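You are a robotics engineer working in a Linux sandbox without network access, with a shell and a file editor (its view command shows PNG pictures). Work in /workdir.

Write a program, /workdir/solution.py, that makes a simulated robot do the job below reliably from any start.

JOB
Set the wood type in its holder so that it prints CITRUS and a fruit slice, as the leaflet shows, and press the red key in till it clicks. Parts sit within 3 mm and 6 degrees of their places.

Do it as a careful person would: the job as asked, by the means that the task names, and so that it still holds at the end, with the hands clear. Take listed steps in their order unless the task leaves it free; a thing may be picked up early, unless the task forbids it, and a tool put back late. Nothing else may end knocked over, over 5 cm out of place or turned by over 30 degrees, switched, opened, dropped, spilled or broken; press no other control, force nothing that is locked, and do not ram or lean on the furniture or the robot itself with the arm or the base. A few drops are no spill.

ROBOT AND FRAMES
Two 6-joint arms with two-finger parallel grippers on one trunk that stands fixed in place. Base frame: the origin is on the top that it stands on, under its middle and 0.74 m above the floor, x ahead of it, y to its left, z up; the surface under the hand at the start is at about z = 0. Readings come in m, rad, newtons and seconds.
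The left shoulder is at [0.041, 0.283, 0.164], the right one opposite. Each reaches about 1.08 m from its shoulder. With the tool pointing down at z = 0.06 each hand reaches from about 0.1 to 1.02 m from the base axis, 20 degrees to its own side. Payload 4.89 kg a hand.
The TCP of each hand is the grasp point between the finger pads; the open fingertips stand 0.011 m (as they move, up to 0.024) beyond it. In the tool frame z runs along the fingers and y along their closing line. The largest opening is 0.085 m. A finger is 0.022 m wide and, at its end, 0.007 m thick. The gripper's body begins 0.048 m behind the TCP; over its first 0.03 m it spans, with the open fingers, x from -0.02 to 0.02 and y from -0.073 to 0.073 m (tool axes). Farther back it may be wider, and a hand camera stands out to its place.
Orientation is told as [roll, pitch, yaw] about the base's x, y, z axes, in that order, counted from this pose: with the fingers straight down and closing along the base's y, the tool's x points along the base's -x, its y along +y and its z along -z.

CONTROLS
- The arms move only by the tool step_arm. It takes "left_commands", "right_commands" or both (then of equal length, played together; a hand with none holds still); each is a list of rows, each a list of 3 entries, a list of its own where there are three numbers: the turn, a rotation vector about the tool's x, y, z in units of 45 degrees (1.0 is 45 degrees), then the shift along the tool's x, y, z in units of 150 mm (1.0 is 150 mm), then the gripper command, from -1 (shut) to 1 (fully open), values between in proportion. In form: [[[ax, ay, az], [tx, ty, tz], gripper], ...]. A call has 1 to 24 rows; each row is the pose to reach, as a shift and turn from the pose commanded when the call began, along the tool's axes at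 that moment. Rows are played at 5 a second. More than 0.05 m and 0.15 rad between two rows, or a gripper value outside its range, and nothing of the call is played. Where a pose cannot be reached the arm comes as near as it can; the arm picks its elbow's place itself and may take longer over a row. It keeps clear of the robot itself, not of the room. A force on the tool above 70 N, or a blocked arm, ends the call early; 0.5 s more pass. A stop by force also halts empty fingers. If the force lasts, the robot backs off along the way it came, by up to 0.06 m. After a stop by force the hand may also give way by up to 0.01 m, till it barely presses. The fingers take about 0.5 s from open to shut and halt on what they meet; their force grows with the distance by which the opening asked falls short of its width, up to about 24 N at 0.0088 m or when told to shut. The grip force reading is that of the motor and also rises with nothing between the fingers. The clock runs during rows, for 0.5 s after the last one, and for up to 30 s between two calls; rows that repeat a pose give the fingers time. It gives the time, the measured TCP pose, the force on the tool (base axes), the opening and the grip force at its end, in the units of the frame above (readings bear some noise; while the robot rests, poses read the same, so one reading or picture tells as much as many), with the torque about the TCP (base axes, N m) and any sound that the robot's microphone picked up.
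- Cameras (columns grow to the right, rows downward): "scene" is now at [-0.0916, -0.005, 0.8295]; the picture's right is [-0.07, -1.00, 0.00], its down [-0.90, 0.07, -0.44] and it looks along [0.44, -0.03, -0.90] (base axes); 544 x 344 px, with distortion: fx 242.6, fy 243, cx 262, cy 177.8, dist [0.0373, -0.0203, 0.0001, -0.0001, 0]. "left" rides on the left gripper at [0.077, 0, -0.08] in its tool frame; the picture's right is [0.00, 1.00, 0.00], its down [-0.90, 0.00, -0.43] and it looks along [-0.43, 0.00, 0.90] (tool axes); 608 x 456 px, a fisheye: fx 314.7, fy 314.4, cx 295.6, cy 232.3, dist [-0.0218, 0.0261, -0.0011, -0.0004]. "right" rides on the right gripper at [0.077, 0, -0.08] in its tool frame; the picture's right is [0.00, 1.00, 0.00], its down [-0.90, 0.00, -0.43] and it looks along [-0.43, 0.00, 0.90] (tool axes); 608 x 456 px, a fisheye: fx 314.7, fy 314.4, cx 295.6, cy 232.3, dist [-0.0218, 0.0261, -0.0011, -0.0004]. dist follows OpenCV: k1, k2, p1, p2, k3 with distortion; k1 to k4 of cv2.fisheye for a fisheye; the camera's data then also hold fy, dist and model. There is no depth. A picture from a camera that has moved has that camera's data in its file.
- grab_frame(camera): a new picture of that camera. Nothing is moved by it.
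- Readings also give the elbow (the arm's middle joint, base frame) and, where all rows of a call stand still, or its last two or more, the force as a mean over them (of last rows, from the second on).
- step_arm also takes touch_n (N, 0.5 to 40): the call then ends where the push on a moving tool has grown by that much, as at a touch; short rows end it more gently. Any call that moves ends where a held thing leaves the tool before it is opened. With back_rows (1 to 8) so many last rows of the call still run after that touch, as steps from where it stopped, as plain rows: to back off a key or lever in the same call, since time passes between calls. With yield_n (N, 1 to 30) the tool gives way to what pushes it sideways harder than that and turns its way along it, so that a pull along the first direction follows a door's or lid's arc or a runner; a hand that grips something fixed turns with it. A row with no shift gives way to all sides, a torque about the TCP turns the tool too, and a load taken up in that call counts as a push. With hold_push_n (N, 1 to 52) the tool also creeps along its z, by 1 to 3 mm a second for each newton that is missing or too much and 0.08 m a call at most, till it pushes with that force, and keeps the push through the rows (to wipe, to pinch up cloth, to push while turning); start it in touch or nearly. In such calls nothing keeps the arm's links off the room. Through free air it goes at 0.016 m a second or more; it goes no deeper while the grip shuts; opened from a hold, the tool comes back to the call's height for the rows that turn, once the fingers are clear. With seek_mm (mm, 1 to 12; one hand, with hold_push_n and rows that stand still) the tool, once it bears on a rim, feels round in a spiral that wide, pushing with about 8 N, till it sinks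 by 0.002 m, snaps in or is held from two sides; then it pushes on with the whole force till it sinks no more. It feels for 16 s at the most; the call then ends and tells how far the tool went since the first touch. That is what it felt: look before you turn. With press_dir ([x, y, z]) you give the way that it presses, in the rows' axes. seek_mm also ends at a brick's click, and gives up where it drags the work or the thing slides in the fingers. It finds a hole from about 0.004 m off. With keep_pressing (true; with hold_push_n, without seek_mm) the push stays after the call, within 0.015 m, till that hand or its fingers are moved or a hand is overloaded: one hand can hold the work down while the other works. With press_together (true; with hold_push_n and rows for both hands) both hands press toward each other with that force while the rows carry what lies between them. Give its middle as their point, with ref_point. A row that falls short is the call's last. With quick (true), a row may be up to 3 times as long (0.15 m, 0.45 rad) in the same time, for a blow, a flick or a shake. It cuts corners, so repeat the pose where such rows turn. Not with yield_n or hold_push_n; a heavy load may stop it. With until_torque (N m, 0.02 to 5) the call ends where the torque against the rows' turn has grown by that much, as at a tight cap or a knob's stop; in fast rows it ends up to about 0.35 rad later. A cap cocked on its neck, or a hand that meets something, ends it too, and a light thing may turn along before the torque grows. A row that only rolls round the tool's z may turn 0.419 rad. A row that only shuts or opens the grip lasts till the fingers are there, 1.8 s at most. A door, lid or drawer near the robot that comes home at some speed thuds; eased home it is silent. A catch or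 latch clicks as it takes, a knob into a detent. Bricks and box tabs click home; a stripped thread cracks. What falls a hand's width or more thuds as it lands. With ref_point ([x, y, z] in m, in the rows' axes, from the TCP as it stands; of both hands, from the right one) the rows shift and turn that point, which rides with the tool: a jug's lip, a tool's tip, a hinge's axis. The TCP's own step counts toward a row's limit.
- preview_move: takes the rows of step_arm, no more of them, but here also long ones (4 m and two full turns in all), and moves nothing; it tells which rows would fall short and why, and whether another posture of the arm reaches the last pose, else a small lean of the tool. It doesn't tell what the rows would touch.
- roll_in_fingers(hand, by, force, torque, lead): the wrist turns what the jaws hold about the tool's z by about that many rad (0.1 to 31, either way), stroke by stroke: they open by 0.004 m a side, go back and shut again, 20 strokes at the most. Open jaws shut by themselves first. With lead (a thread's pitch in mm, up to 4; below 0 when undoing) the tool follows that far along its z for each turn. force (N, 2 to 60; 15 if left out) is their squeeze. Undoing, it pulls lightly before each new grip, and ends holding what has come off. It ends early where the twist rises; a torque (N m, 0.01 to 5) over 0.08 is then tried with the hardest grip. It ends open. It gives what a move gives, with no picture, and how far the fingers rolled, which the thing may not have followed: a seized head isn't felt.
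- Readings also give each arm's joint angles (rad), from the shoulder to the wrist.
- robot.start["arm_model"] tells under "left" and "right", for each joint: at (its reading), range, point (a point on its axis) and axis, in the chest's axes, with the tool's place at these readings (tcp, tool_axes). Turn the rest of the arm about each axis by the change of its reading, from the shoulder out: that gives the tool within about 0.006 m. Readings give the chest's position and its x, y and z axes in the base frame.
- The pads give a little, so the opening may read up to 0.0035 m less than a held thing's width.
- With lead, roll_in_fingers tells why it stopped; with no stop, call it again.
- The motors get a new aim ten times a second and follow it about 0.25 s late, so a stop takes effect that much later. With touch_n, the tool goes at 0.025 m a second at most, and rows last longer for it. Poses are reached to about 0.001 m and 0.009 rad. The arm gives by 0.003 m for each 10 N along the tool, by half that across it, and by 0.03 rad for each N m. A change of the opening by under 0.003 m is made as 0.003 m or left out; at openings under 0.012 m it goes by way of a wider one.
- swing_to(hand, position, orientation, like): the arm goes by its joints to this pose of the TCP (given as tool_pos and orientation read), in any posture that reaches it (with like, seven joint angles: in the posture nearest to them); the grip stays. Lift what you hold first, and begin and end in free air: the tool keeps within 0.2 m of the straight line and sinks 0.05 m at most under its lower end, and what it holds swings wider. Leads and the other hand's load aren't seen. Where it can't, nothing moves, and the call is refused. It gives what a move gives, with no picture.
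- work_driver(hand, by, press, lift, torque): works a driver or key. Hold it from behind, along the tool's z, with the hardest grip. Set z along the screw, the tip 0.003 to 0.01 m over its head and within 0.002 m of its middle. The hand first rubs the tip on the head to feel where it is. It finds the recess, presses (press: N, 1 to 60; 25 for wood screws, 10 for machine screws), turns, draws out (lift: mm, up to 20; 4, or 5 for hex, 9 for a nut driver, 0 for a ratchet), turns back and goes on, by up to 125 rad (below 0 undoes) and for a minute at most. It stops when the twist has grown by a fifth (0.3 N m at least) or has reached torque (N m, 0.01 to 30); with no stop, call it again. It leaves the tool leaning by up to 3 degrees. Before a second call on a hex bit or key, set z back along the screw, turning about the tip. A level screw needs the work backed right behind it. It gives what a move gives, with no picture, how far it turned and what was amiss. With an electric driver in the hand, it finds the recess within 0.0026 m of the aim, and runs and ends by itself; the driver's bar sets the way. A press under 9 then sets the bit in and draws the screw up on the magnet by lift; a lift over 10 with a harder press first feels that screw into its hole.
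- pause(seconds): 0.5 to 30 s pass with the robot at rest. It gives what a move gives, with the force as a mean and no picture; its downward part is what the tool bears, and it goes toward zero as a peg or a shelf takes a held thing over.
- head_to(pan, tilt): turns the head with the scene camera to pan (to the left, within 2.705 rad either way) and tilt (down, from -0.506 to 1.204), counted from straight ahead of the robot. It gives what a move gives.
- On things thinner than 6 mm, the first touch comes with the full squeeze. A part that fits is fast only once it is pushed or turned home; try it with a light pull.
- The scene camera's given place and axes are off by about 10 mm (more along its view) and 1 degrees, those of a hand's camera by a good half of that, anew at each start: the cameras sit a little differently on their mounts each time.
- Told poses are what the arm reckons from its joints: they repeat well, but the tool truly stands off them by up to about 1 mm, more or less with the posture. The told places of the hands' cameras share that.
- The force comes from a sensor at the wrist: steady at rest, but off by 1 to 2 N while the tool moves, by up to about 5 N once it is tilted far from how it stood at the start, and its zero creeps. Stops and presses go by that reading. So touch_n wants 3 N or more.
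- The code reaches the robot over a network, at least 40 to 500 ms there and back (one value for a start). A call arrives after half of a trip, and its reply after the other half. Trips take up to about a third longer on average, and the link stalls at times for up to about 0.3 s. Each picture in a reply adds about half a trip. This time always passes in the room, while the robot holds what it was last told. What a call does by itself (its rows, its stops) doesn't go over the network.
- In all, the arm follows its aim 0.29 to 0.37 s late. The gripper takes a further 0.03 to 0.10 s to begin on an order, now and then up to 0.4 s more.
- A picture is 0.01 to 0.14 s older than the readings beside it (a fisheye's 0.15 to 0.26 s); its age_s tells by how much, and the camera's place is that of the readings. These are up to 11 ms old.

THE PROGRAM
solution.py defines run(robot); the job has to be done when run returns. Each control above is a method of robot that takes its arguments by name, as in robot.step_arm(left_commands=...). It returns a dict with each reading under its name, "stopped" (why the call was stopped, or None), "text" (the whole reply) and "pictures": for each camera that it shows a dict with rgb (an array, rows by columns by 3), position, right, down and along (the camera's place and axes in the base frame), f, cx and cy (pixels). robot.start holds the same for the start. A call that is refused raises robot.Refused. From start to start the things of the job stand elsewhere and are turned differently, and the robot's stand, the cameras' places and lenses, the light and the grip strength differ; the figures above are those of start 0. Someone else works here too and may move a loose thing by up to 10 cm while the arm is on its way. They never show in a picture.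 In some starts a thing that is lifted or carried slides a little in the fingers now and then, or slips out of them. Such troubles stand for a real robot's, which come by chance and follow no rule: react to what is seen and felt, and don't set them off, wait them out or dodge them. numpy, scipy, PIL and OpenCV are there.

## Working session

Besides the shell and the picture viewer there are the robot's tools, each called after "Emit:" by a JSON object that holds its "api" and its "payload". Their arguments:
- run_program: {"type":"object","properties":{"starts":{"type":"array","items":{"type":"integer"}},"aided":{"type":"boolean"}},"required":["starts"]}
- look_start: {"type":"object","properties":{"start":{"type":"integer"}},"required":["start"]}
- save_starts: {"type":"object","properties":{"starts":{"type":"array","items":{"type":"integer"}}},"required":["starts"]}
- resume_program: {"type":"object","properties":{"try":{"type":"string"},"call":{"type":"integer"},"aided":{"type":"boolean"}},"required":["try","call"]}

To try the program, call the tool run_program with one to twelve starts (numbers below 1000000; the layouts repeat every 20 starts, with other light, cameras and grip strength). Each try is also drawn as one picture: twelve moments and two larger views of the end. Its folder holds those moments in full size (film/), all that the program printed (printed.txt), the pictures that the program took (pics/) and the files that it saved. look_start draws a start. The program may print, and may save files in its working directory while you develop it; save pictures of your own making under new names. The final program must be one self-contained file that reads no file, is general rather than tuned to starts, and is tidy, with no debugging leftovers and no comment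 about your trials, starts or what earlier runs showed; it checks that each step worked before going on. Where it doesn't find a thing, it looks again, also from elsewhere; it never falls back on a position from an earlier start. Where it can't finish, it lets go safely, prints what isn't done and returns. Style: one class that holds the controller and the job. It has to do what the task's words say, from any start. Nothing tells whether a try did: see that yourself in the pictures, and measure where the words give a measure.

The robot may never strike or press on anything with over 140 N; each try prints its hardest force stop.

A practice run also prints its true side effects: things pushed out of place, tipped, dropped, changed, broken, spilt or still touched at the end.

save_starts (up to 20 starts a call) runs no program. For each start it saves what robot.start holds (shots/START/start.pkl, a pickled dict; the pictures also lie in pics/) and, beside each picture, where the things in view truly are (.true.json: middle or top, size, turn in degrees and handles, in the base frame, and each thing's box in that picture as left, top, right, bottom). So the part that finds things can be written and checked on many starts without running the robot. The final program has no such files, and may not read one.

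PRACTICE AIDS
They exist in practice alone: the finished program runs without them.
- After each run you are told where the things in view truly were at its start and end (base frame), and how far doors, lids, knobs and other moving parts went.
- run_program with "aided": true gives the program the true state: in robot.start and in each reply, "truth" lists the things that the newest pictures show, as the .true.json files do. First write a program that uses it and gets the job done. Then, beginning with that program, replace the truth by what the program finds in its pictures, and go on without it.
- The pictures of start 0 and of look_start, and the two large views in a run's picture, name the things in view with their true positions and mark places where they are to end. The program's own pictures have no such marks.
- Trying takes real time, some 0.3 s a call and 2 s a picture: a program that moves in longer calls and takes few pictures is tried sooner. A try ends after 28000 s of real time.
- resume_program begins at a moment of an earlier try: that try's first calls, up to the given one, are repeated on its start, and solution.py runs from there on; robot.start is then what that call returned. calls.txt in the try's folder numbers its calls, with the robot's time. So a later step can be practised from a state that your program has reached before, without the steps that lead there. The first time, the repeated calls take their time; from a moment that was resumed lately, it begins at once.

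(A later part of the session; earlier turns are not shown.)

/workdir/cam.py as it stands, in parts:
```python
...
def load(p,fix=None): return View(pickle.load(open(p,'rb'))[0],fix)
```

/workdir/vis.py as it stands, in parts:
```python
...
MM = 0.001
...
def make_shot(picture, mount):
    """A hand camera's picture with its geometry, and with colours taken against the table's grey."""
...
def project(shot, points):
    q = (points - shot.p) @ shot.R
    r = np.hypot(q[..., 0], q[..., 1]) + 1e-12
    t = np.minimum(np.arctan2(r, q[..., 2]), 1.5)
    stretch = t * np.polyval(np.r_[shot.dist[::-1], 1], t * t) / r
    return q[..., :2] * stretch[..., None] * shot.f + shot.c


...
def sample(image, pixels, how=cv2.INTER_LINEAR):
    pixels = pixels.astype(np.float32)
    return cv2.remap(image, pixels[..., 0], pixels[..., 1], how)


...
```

Emit:
{"api": "run_program", "payload": {"starts": [0]}}

```text
start 0: the program ran to its end; ended at 33 s after 19 calls; force stops 0; side effects: none; picture: runs/009_start0/film.png
truly, at the start (base frame, m): letter c block middle [0.287, 0.096, 0.012], turned 159.0 degrees; letter i block middle [0.42, -0.209, 0.012], turned 40.0 degrees; letter t block middle [0.231, 0.115, 0.012], turned -38.0 degrees; letter r block middle [0.199, -0.053, 0.012], turned -125.0 degrees; letter u block middle [0.362, -0.194, 0.012], turned -86.0 degrees; letter s block middle [0.386, 0.022, 0.012], turned 147.0 degrees; fruit slice block middle [0.436, -0.045, 0.012], turned 94.0 degrees; locking key middle [0.402, -0.346, 0.008], turned 130.0 degrees; leaflet middle [0.59, -0.075, 0.133], turned -84.0 degrees; letter o block middle [0.313, 0.164, 0.012], turned -91.0 degrees; blue whole pan middle [0.398, -0.516, 0.006],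 turned -79.0 degrees; yellow whole pan middle [0.326, -0.439, 0.006], turned -94.0 degrees; letter e block middle [0.267, -0.33, 0.012], turned -93.0 degrees
truly, at the end (base frame, m): letter c block middle [0.287, 0.096, 0.012], turned 159.0 degrees; letter i block middle [0.42, -0.209, 0.012], turned 40.0 degrees; letter t block middle [0.231, 0.115, 0.012], turned -38.0 degrees; letter r block middle [0.199, -0.053, 0.012], turned -125.0 degrees; letter u block middle [0.362, -0.194, 0.012], turned -86.0 degrees; letter s block middle [0.386, 0.022, 0.012], turned 147.0 degrees; fruit slice block middle [0.436, -0.045, 0.012], turned 94.0 degrees; locking key middle [0.402, -0.346, 0.008], turned 130.0 degrees; letter o block middle [0.313, 0.164, 0.012], turned -91.0 degrees; leaflet middle [0.59, -0.075, 0.133], turned -84.0 degrees; letter e block middle [0.267, -0.33, 0.012], turned -93.0 degrees; yellow whole pan middle [0.326, -0.439, 0.006], turned -94.0 degrees; pink whole pan middle [0.26, -0.444, 0.006], turned -83.0 degrees; orange whole pan middle [0.33, -0.493, 0.006], turned -94.0 degrees
```

```bash
cd /workdir; cat > m7.py <<'E'
from vis import *
import pickle,glob
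DOWN=np.diag([-1.,1,-1])
def tip(o): return np.interp(o,[0,.030,.043,.064,.0853],[.0241,.0236,.0222,.0181,.011])
def hand_boxes(R,p,o):
    t=tip(o)/MM; g=o/2/MM
    B=[((0,s*(g+4),t-19),(11,4,19)) for s in (-1,1)]+[((0,s*(g+16),t-55),(15,17,20)) for s in (-1,1)]+[((0,0,-68),(20,70,20)),((0,0,-140),(40,45,52)),((0,0,-240),(50,50,50)),((70,0,-100),(28,25,30))]
    return [(R,p+R@np.array(c)*MM,np.array(h)*MM) for c,h in B]
mount=np.load('v/fix1.npy')[:6]
tiles=[]
for k in (0,2,4):
    pl,pr,rep=pickle.load(open('runs/009_start0/w%d.pkl'%k,'rb'))
    R=Rotation.from_euler('xyz',rep['right_orientation']).as_matrix()@DOWN; p=np.array(rep['right_tool_pos']); o=rep['right_opening']
    print(np.round((pr['position']-p)@R*1000,1),np.round(pr['along']@R,4),np.round(pr['right']@R,4),o)
    for pic,m in ((pl,np.zeros(6)),(pr,mount)):
        sh=make_shot(pic,m)
        im=pic['rgb'].copy()
        for R_,c,half in hand_boxes(R,p,o)[:8 if pic is pl else 5]:
            for k in range(3):
                for a,b in itertools.product((-1,1),(-1,1)):
                    q=np.zeros((20,3)); q[:,k]=np.linspace(-1,1,20); q[:,(k+1)%3]=a; q[:,(k+2)%3]=b
                    cv2.polylines(im,[np.round(project(sh,(q*half)@R_.T+c)).astype(np.int32)],False,(0,255,0),1)
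        tiles.append(im)
cv2.imwrite('v/a.png',np.vstack([np.hstack(tiles[::2]),np.hstack(tiles[1::2])])[...,::-1])
E
python3 m7.py
```

```text
[ 78.2   1.5 -80. ] [-4.291e-01  5.000e-04  9.033e-01] [-0.001  1.    -0.001] 0.0292
[ 77.8   1.5 -80.1] [-4.313e-01  3.000e-04  9.021e-01] [-1.2e-03  1.0e+00 -9.0e-04] 0.0296
[ 77.9   1.3 -79.9] [-0.4307 -0.0022  0.9025] [-2.0e-04  1.0e+00  2.3e-03] 0.0296
```

View /workdir/v/a.png

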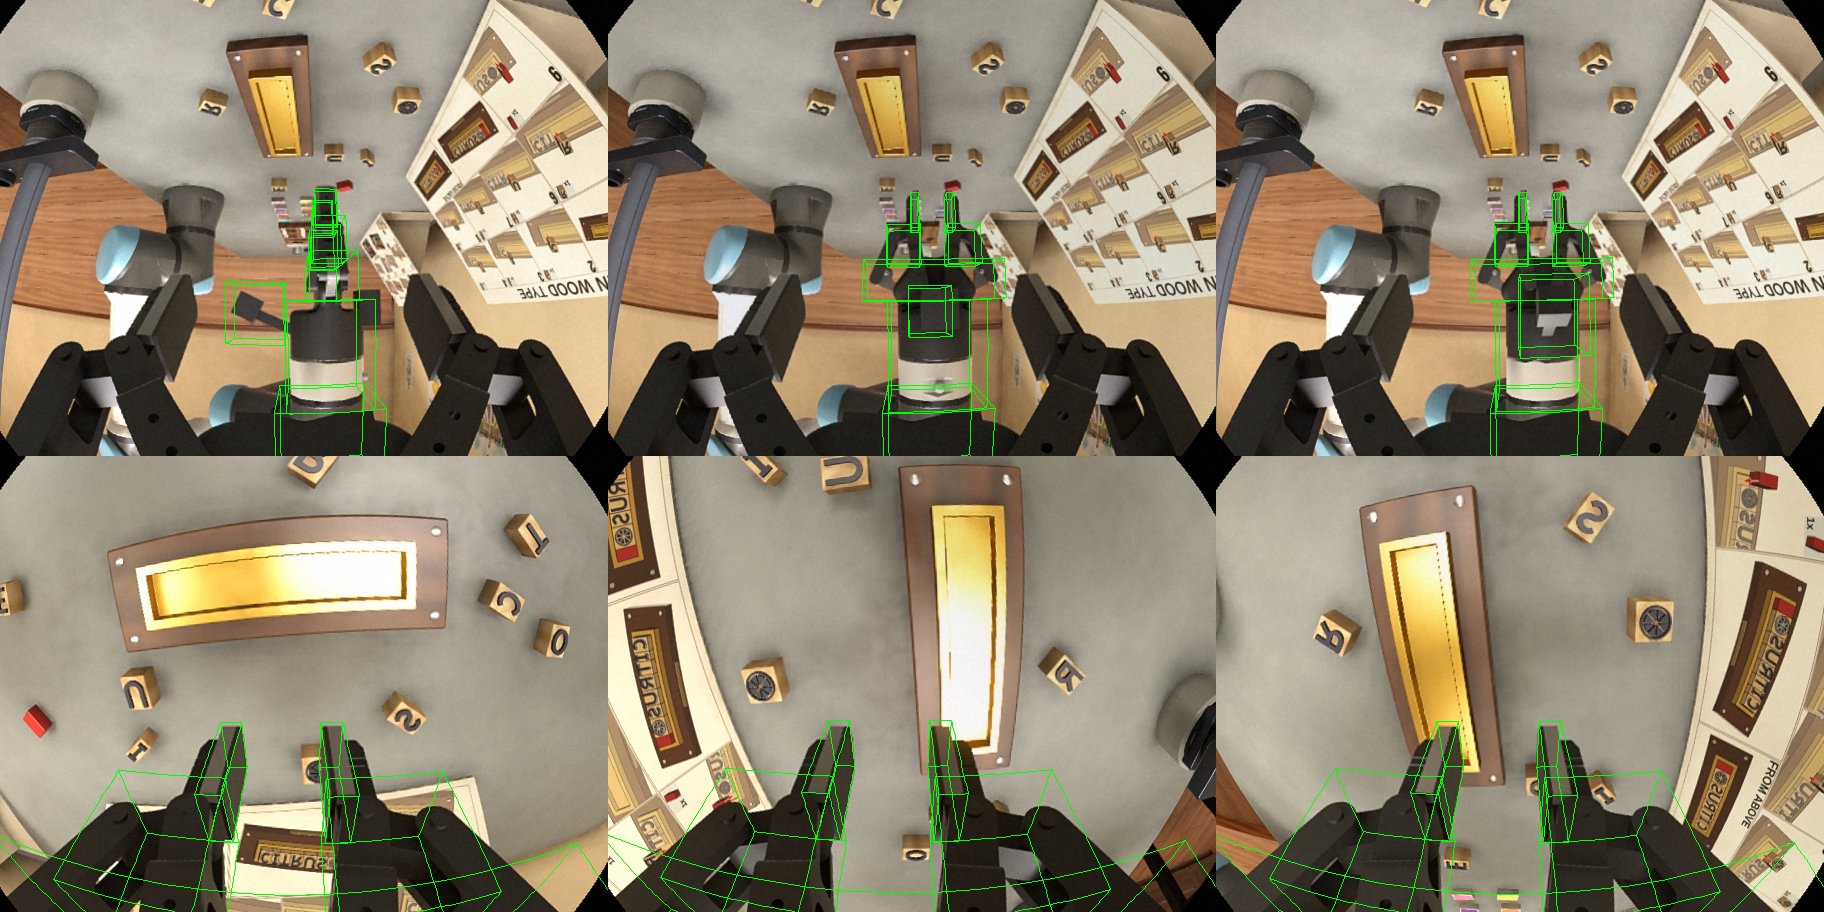

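```bash
cd /workdir; cat > m8.py <<'E'
from vis import *
import pickle
DOWN=np.diag([-1.,1,-1])
tiles=[]
for k,ax in ((2,1),(0,0)):
    pl,pr,rep=pickle.load(open('runs/009_start0/w%d.pkl'%k,'rb'))
    R=Rotation.from_euler('xyz',rep['right_orientation']).as_matrix()@DOWN; p=np.array(rep['right_tool_pos'])
    sh=make_shot(pl,np.zeros(6))
    u,v=np.meshgrid(np.arange(-80,120,.25),np.arange(-160,40,.25))
    q=np.zeros(u.shape+(3,)); q[...,ax]=u*MM; q[...,2]=v*MM
    im=(255*(sample(sh.rgb,project(sh,q@R.T+p),cv2.INTER_CUBIC).clip(0,255)/255)**0.6).astype(np.uint8).copy()
    for t in range(0,800,40):
        for s in range(0,800,40): cv2.circle(im,(t,s),1,(255,0,0) if t==320 or s==640 else (0,255,0),-1)
    tiles.append(im)
cv2.imwrite('v/a.png',np.hstack(tiles)[...,::-1])
E
python3 m8.py
```

```text
(no output)
```

View /workdir/v/a.png

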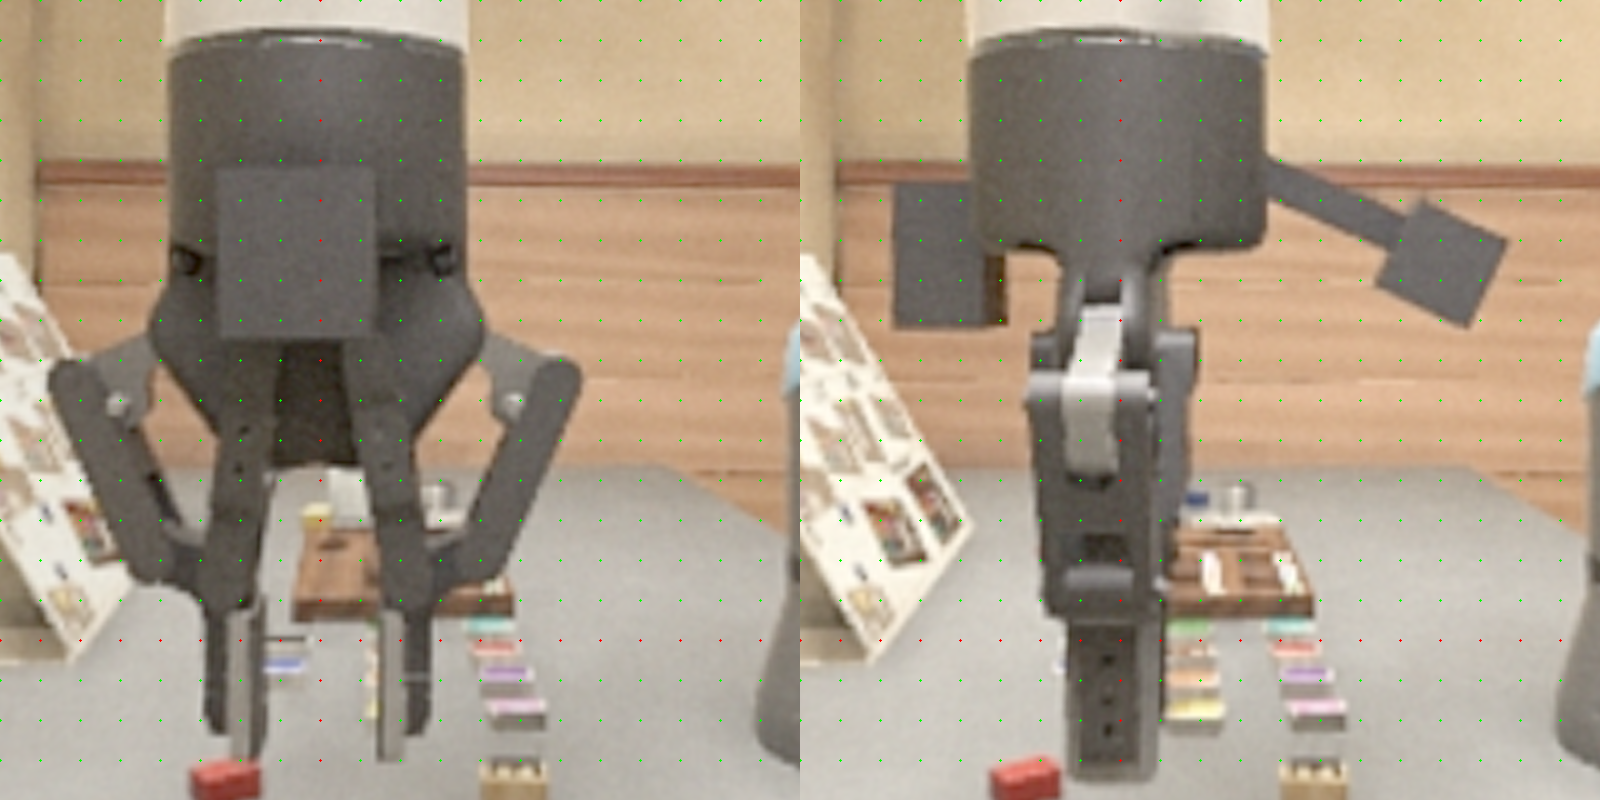

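```bash
cd /workdir; cat > m9.py <<'E'
from vis import *
import pickle,sys
tiles=[]
for s,k in ((12,2),(12,5),(4,0),(9,1),(15,5),(17,0)):
    mount,H=pickle.load(open('runs/008_start%d/cal_right.pkl'%s,'rb'))
    sh=make_shot(pickle.load(open('runs/008_start%d/s_right%d.pkl'%(s,k),'rb'))[0],mount)
    r,g,b=cv2.split(sh.rgb)
    table=(np.abs(sh.warm)<0.1)&(np.abs(sh.red)<0.07)&(sh.light>0.6)&(sh.light<1.45)
    im=np.dstack([np.clip(sh.red*300,0,255),np.clip(sh.warm*300,0,255),table*200]).astype(np.uint8)
    tiles.append(im)
cv2.imwrite('v/a.png',np.vstack([np.hstack(tiles[:3]),np.hstack(tiles[3:])])[...,::-1])
E
python3 m9.py
```

```text
(no output)
```

View /workdir/v/a.png

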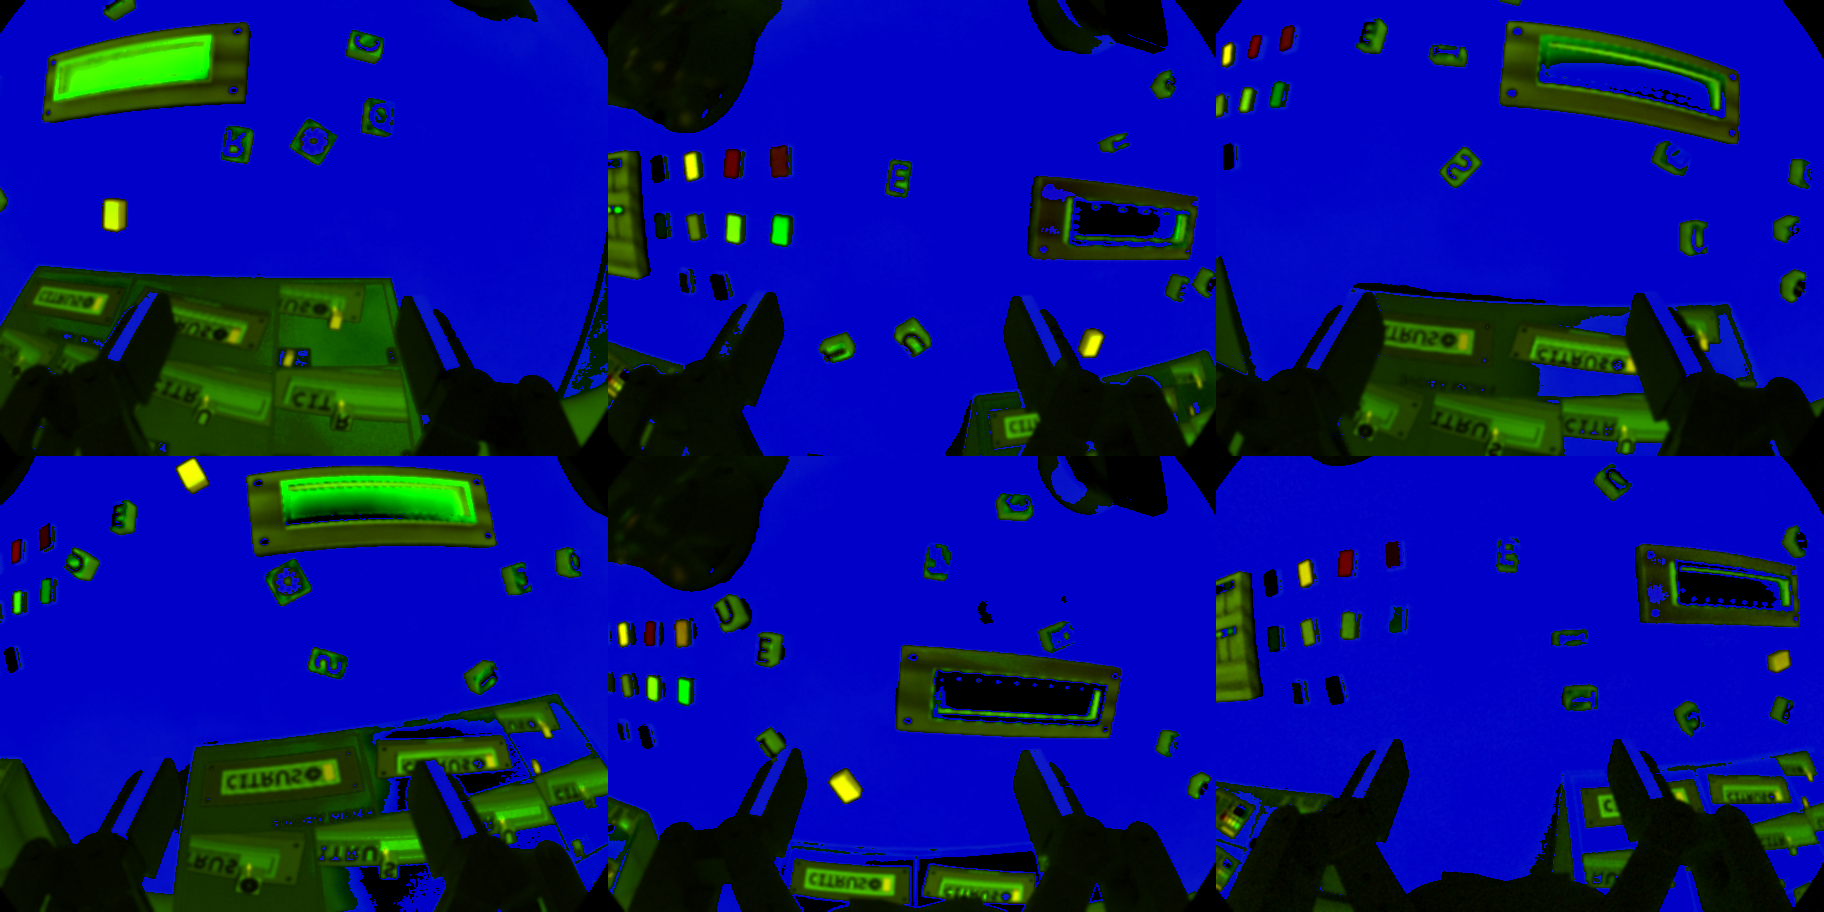

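```bash
cd /workdir; cat > m9.py <<'E'
from vis import *
import pickle,sys
tiles=[]
for s,k,u,v in ((12,2,378,117),(12,2,313,142),(4,0,455,158),(15,5,330,105),(15,5,449,180),(17,0,291,98),(17,0,353,182),(15,5,378,155)):
    sh=make_shot(pickle.load(open('runs/008_start%d/s_right%d.pkl'%(s,k),'rb'))[0],np.zeros(6))
    c=sh.rgb[v-30:v+30,u-30:u+30]
    px=c.reshape(-1,3); b=px[px[:,0]>=np.percentile(px[:,0],95)]
    print(s,k,'table',np.median(px,0),'bright',np.median(b,0),b.max(0), 'level',np.median(sh.rgb[...,1]/np.maximum(sh.light,.01)).round())
    tiles.append(cv2.resize(c,(360,360),interpolation=cv2.INTER_NEAREST).astype(np.uint8))
cv2.imwrite('v/a.png',np.vstack([np.hstack(tiles[:4]),np.hstack(tiles[4:])])[...,::-1])
E
python3 m9.py
```

```text
12 2 table [209. 200. 191.] bright [255.  253.  215.5] [255. 255. 236.] level 194.0
12 2 table [211. 200. 190.] bright [255. 244. 199.] [255. 255. 219.] level 194.0
4 0 table [179. 175. 166.] bright [235. 236. 207.] [238. 240. 223.] level 168.0
15 5 table [223. 218. 204.] bright [255. 255. 220.] [255. 255. 244.] level 189.0
15 5 table [227. 217. 202.] bright [255. 254. 216.] [255. 255. 236.] level 189.0
17 0 table [172. 177. 169.] bright [207. 208. 176.] [218. 226. 209.] level 169.0
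17 0 table [171. 176. 169.] bright [205. 204. 173.] [214. 220. 206.] level 169.0
15 5 table [247. 243. 233.] bright [255. 254. 245.] [255. 255. 250.] level 189.0
```

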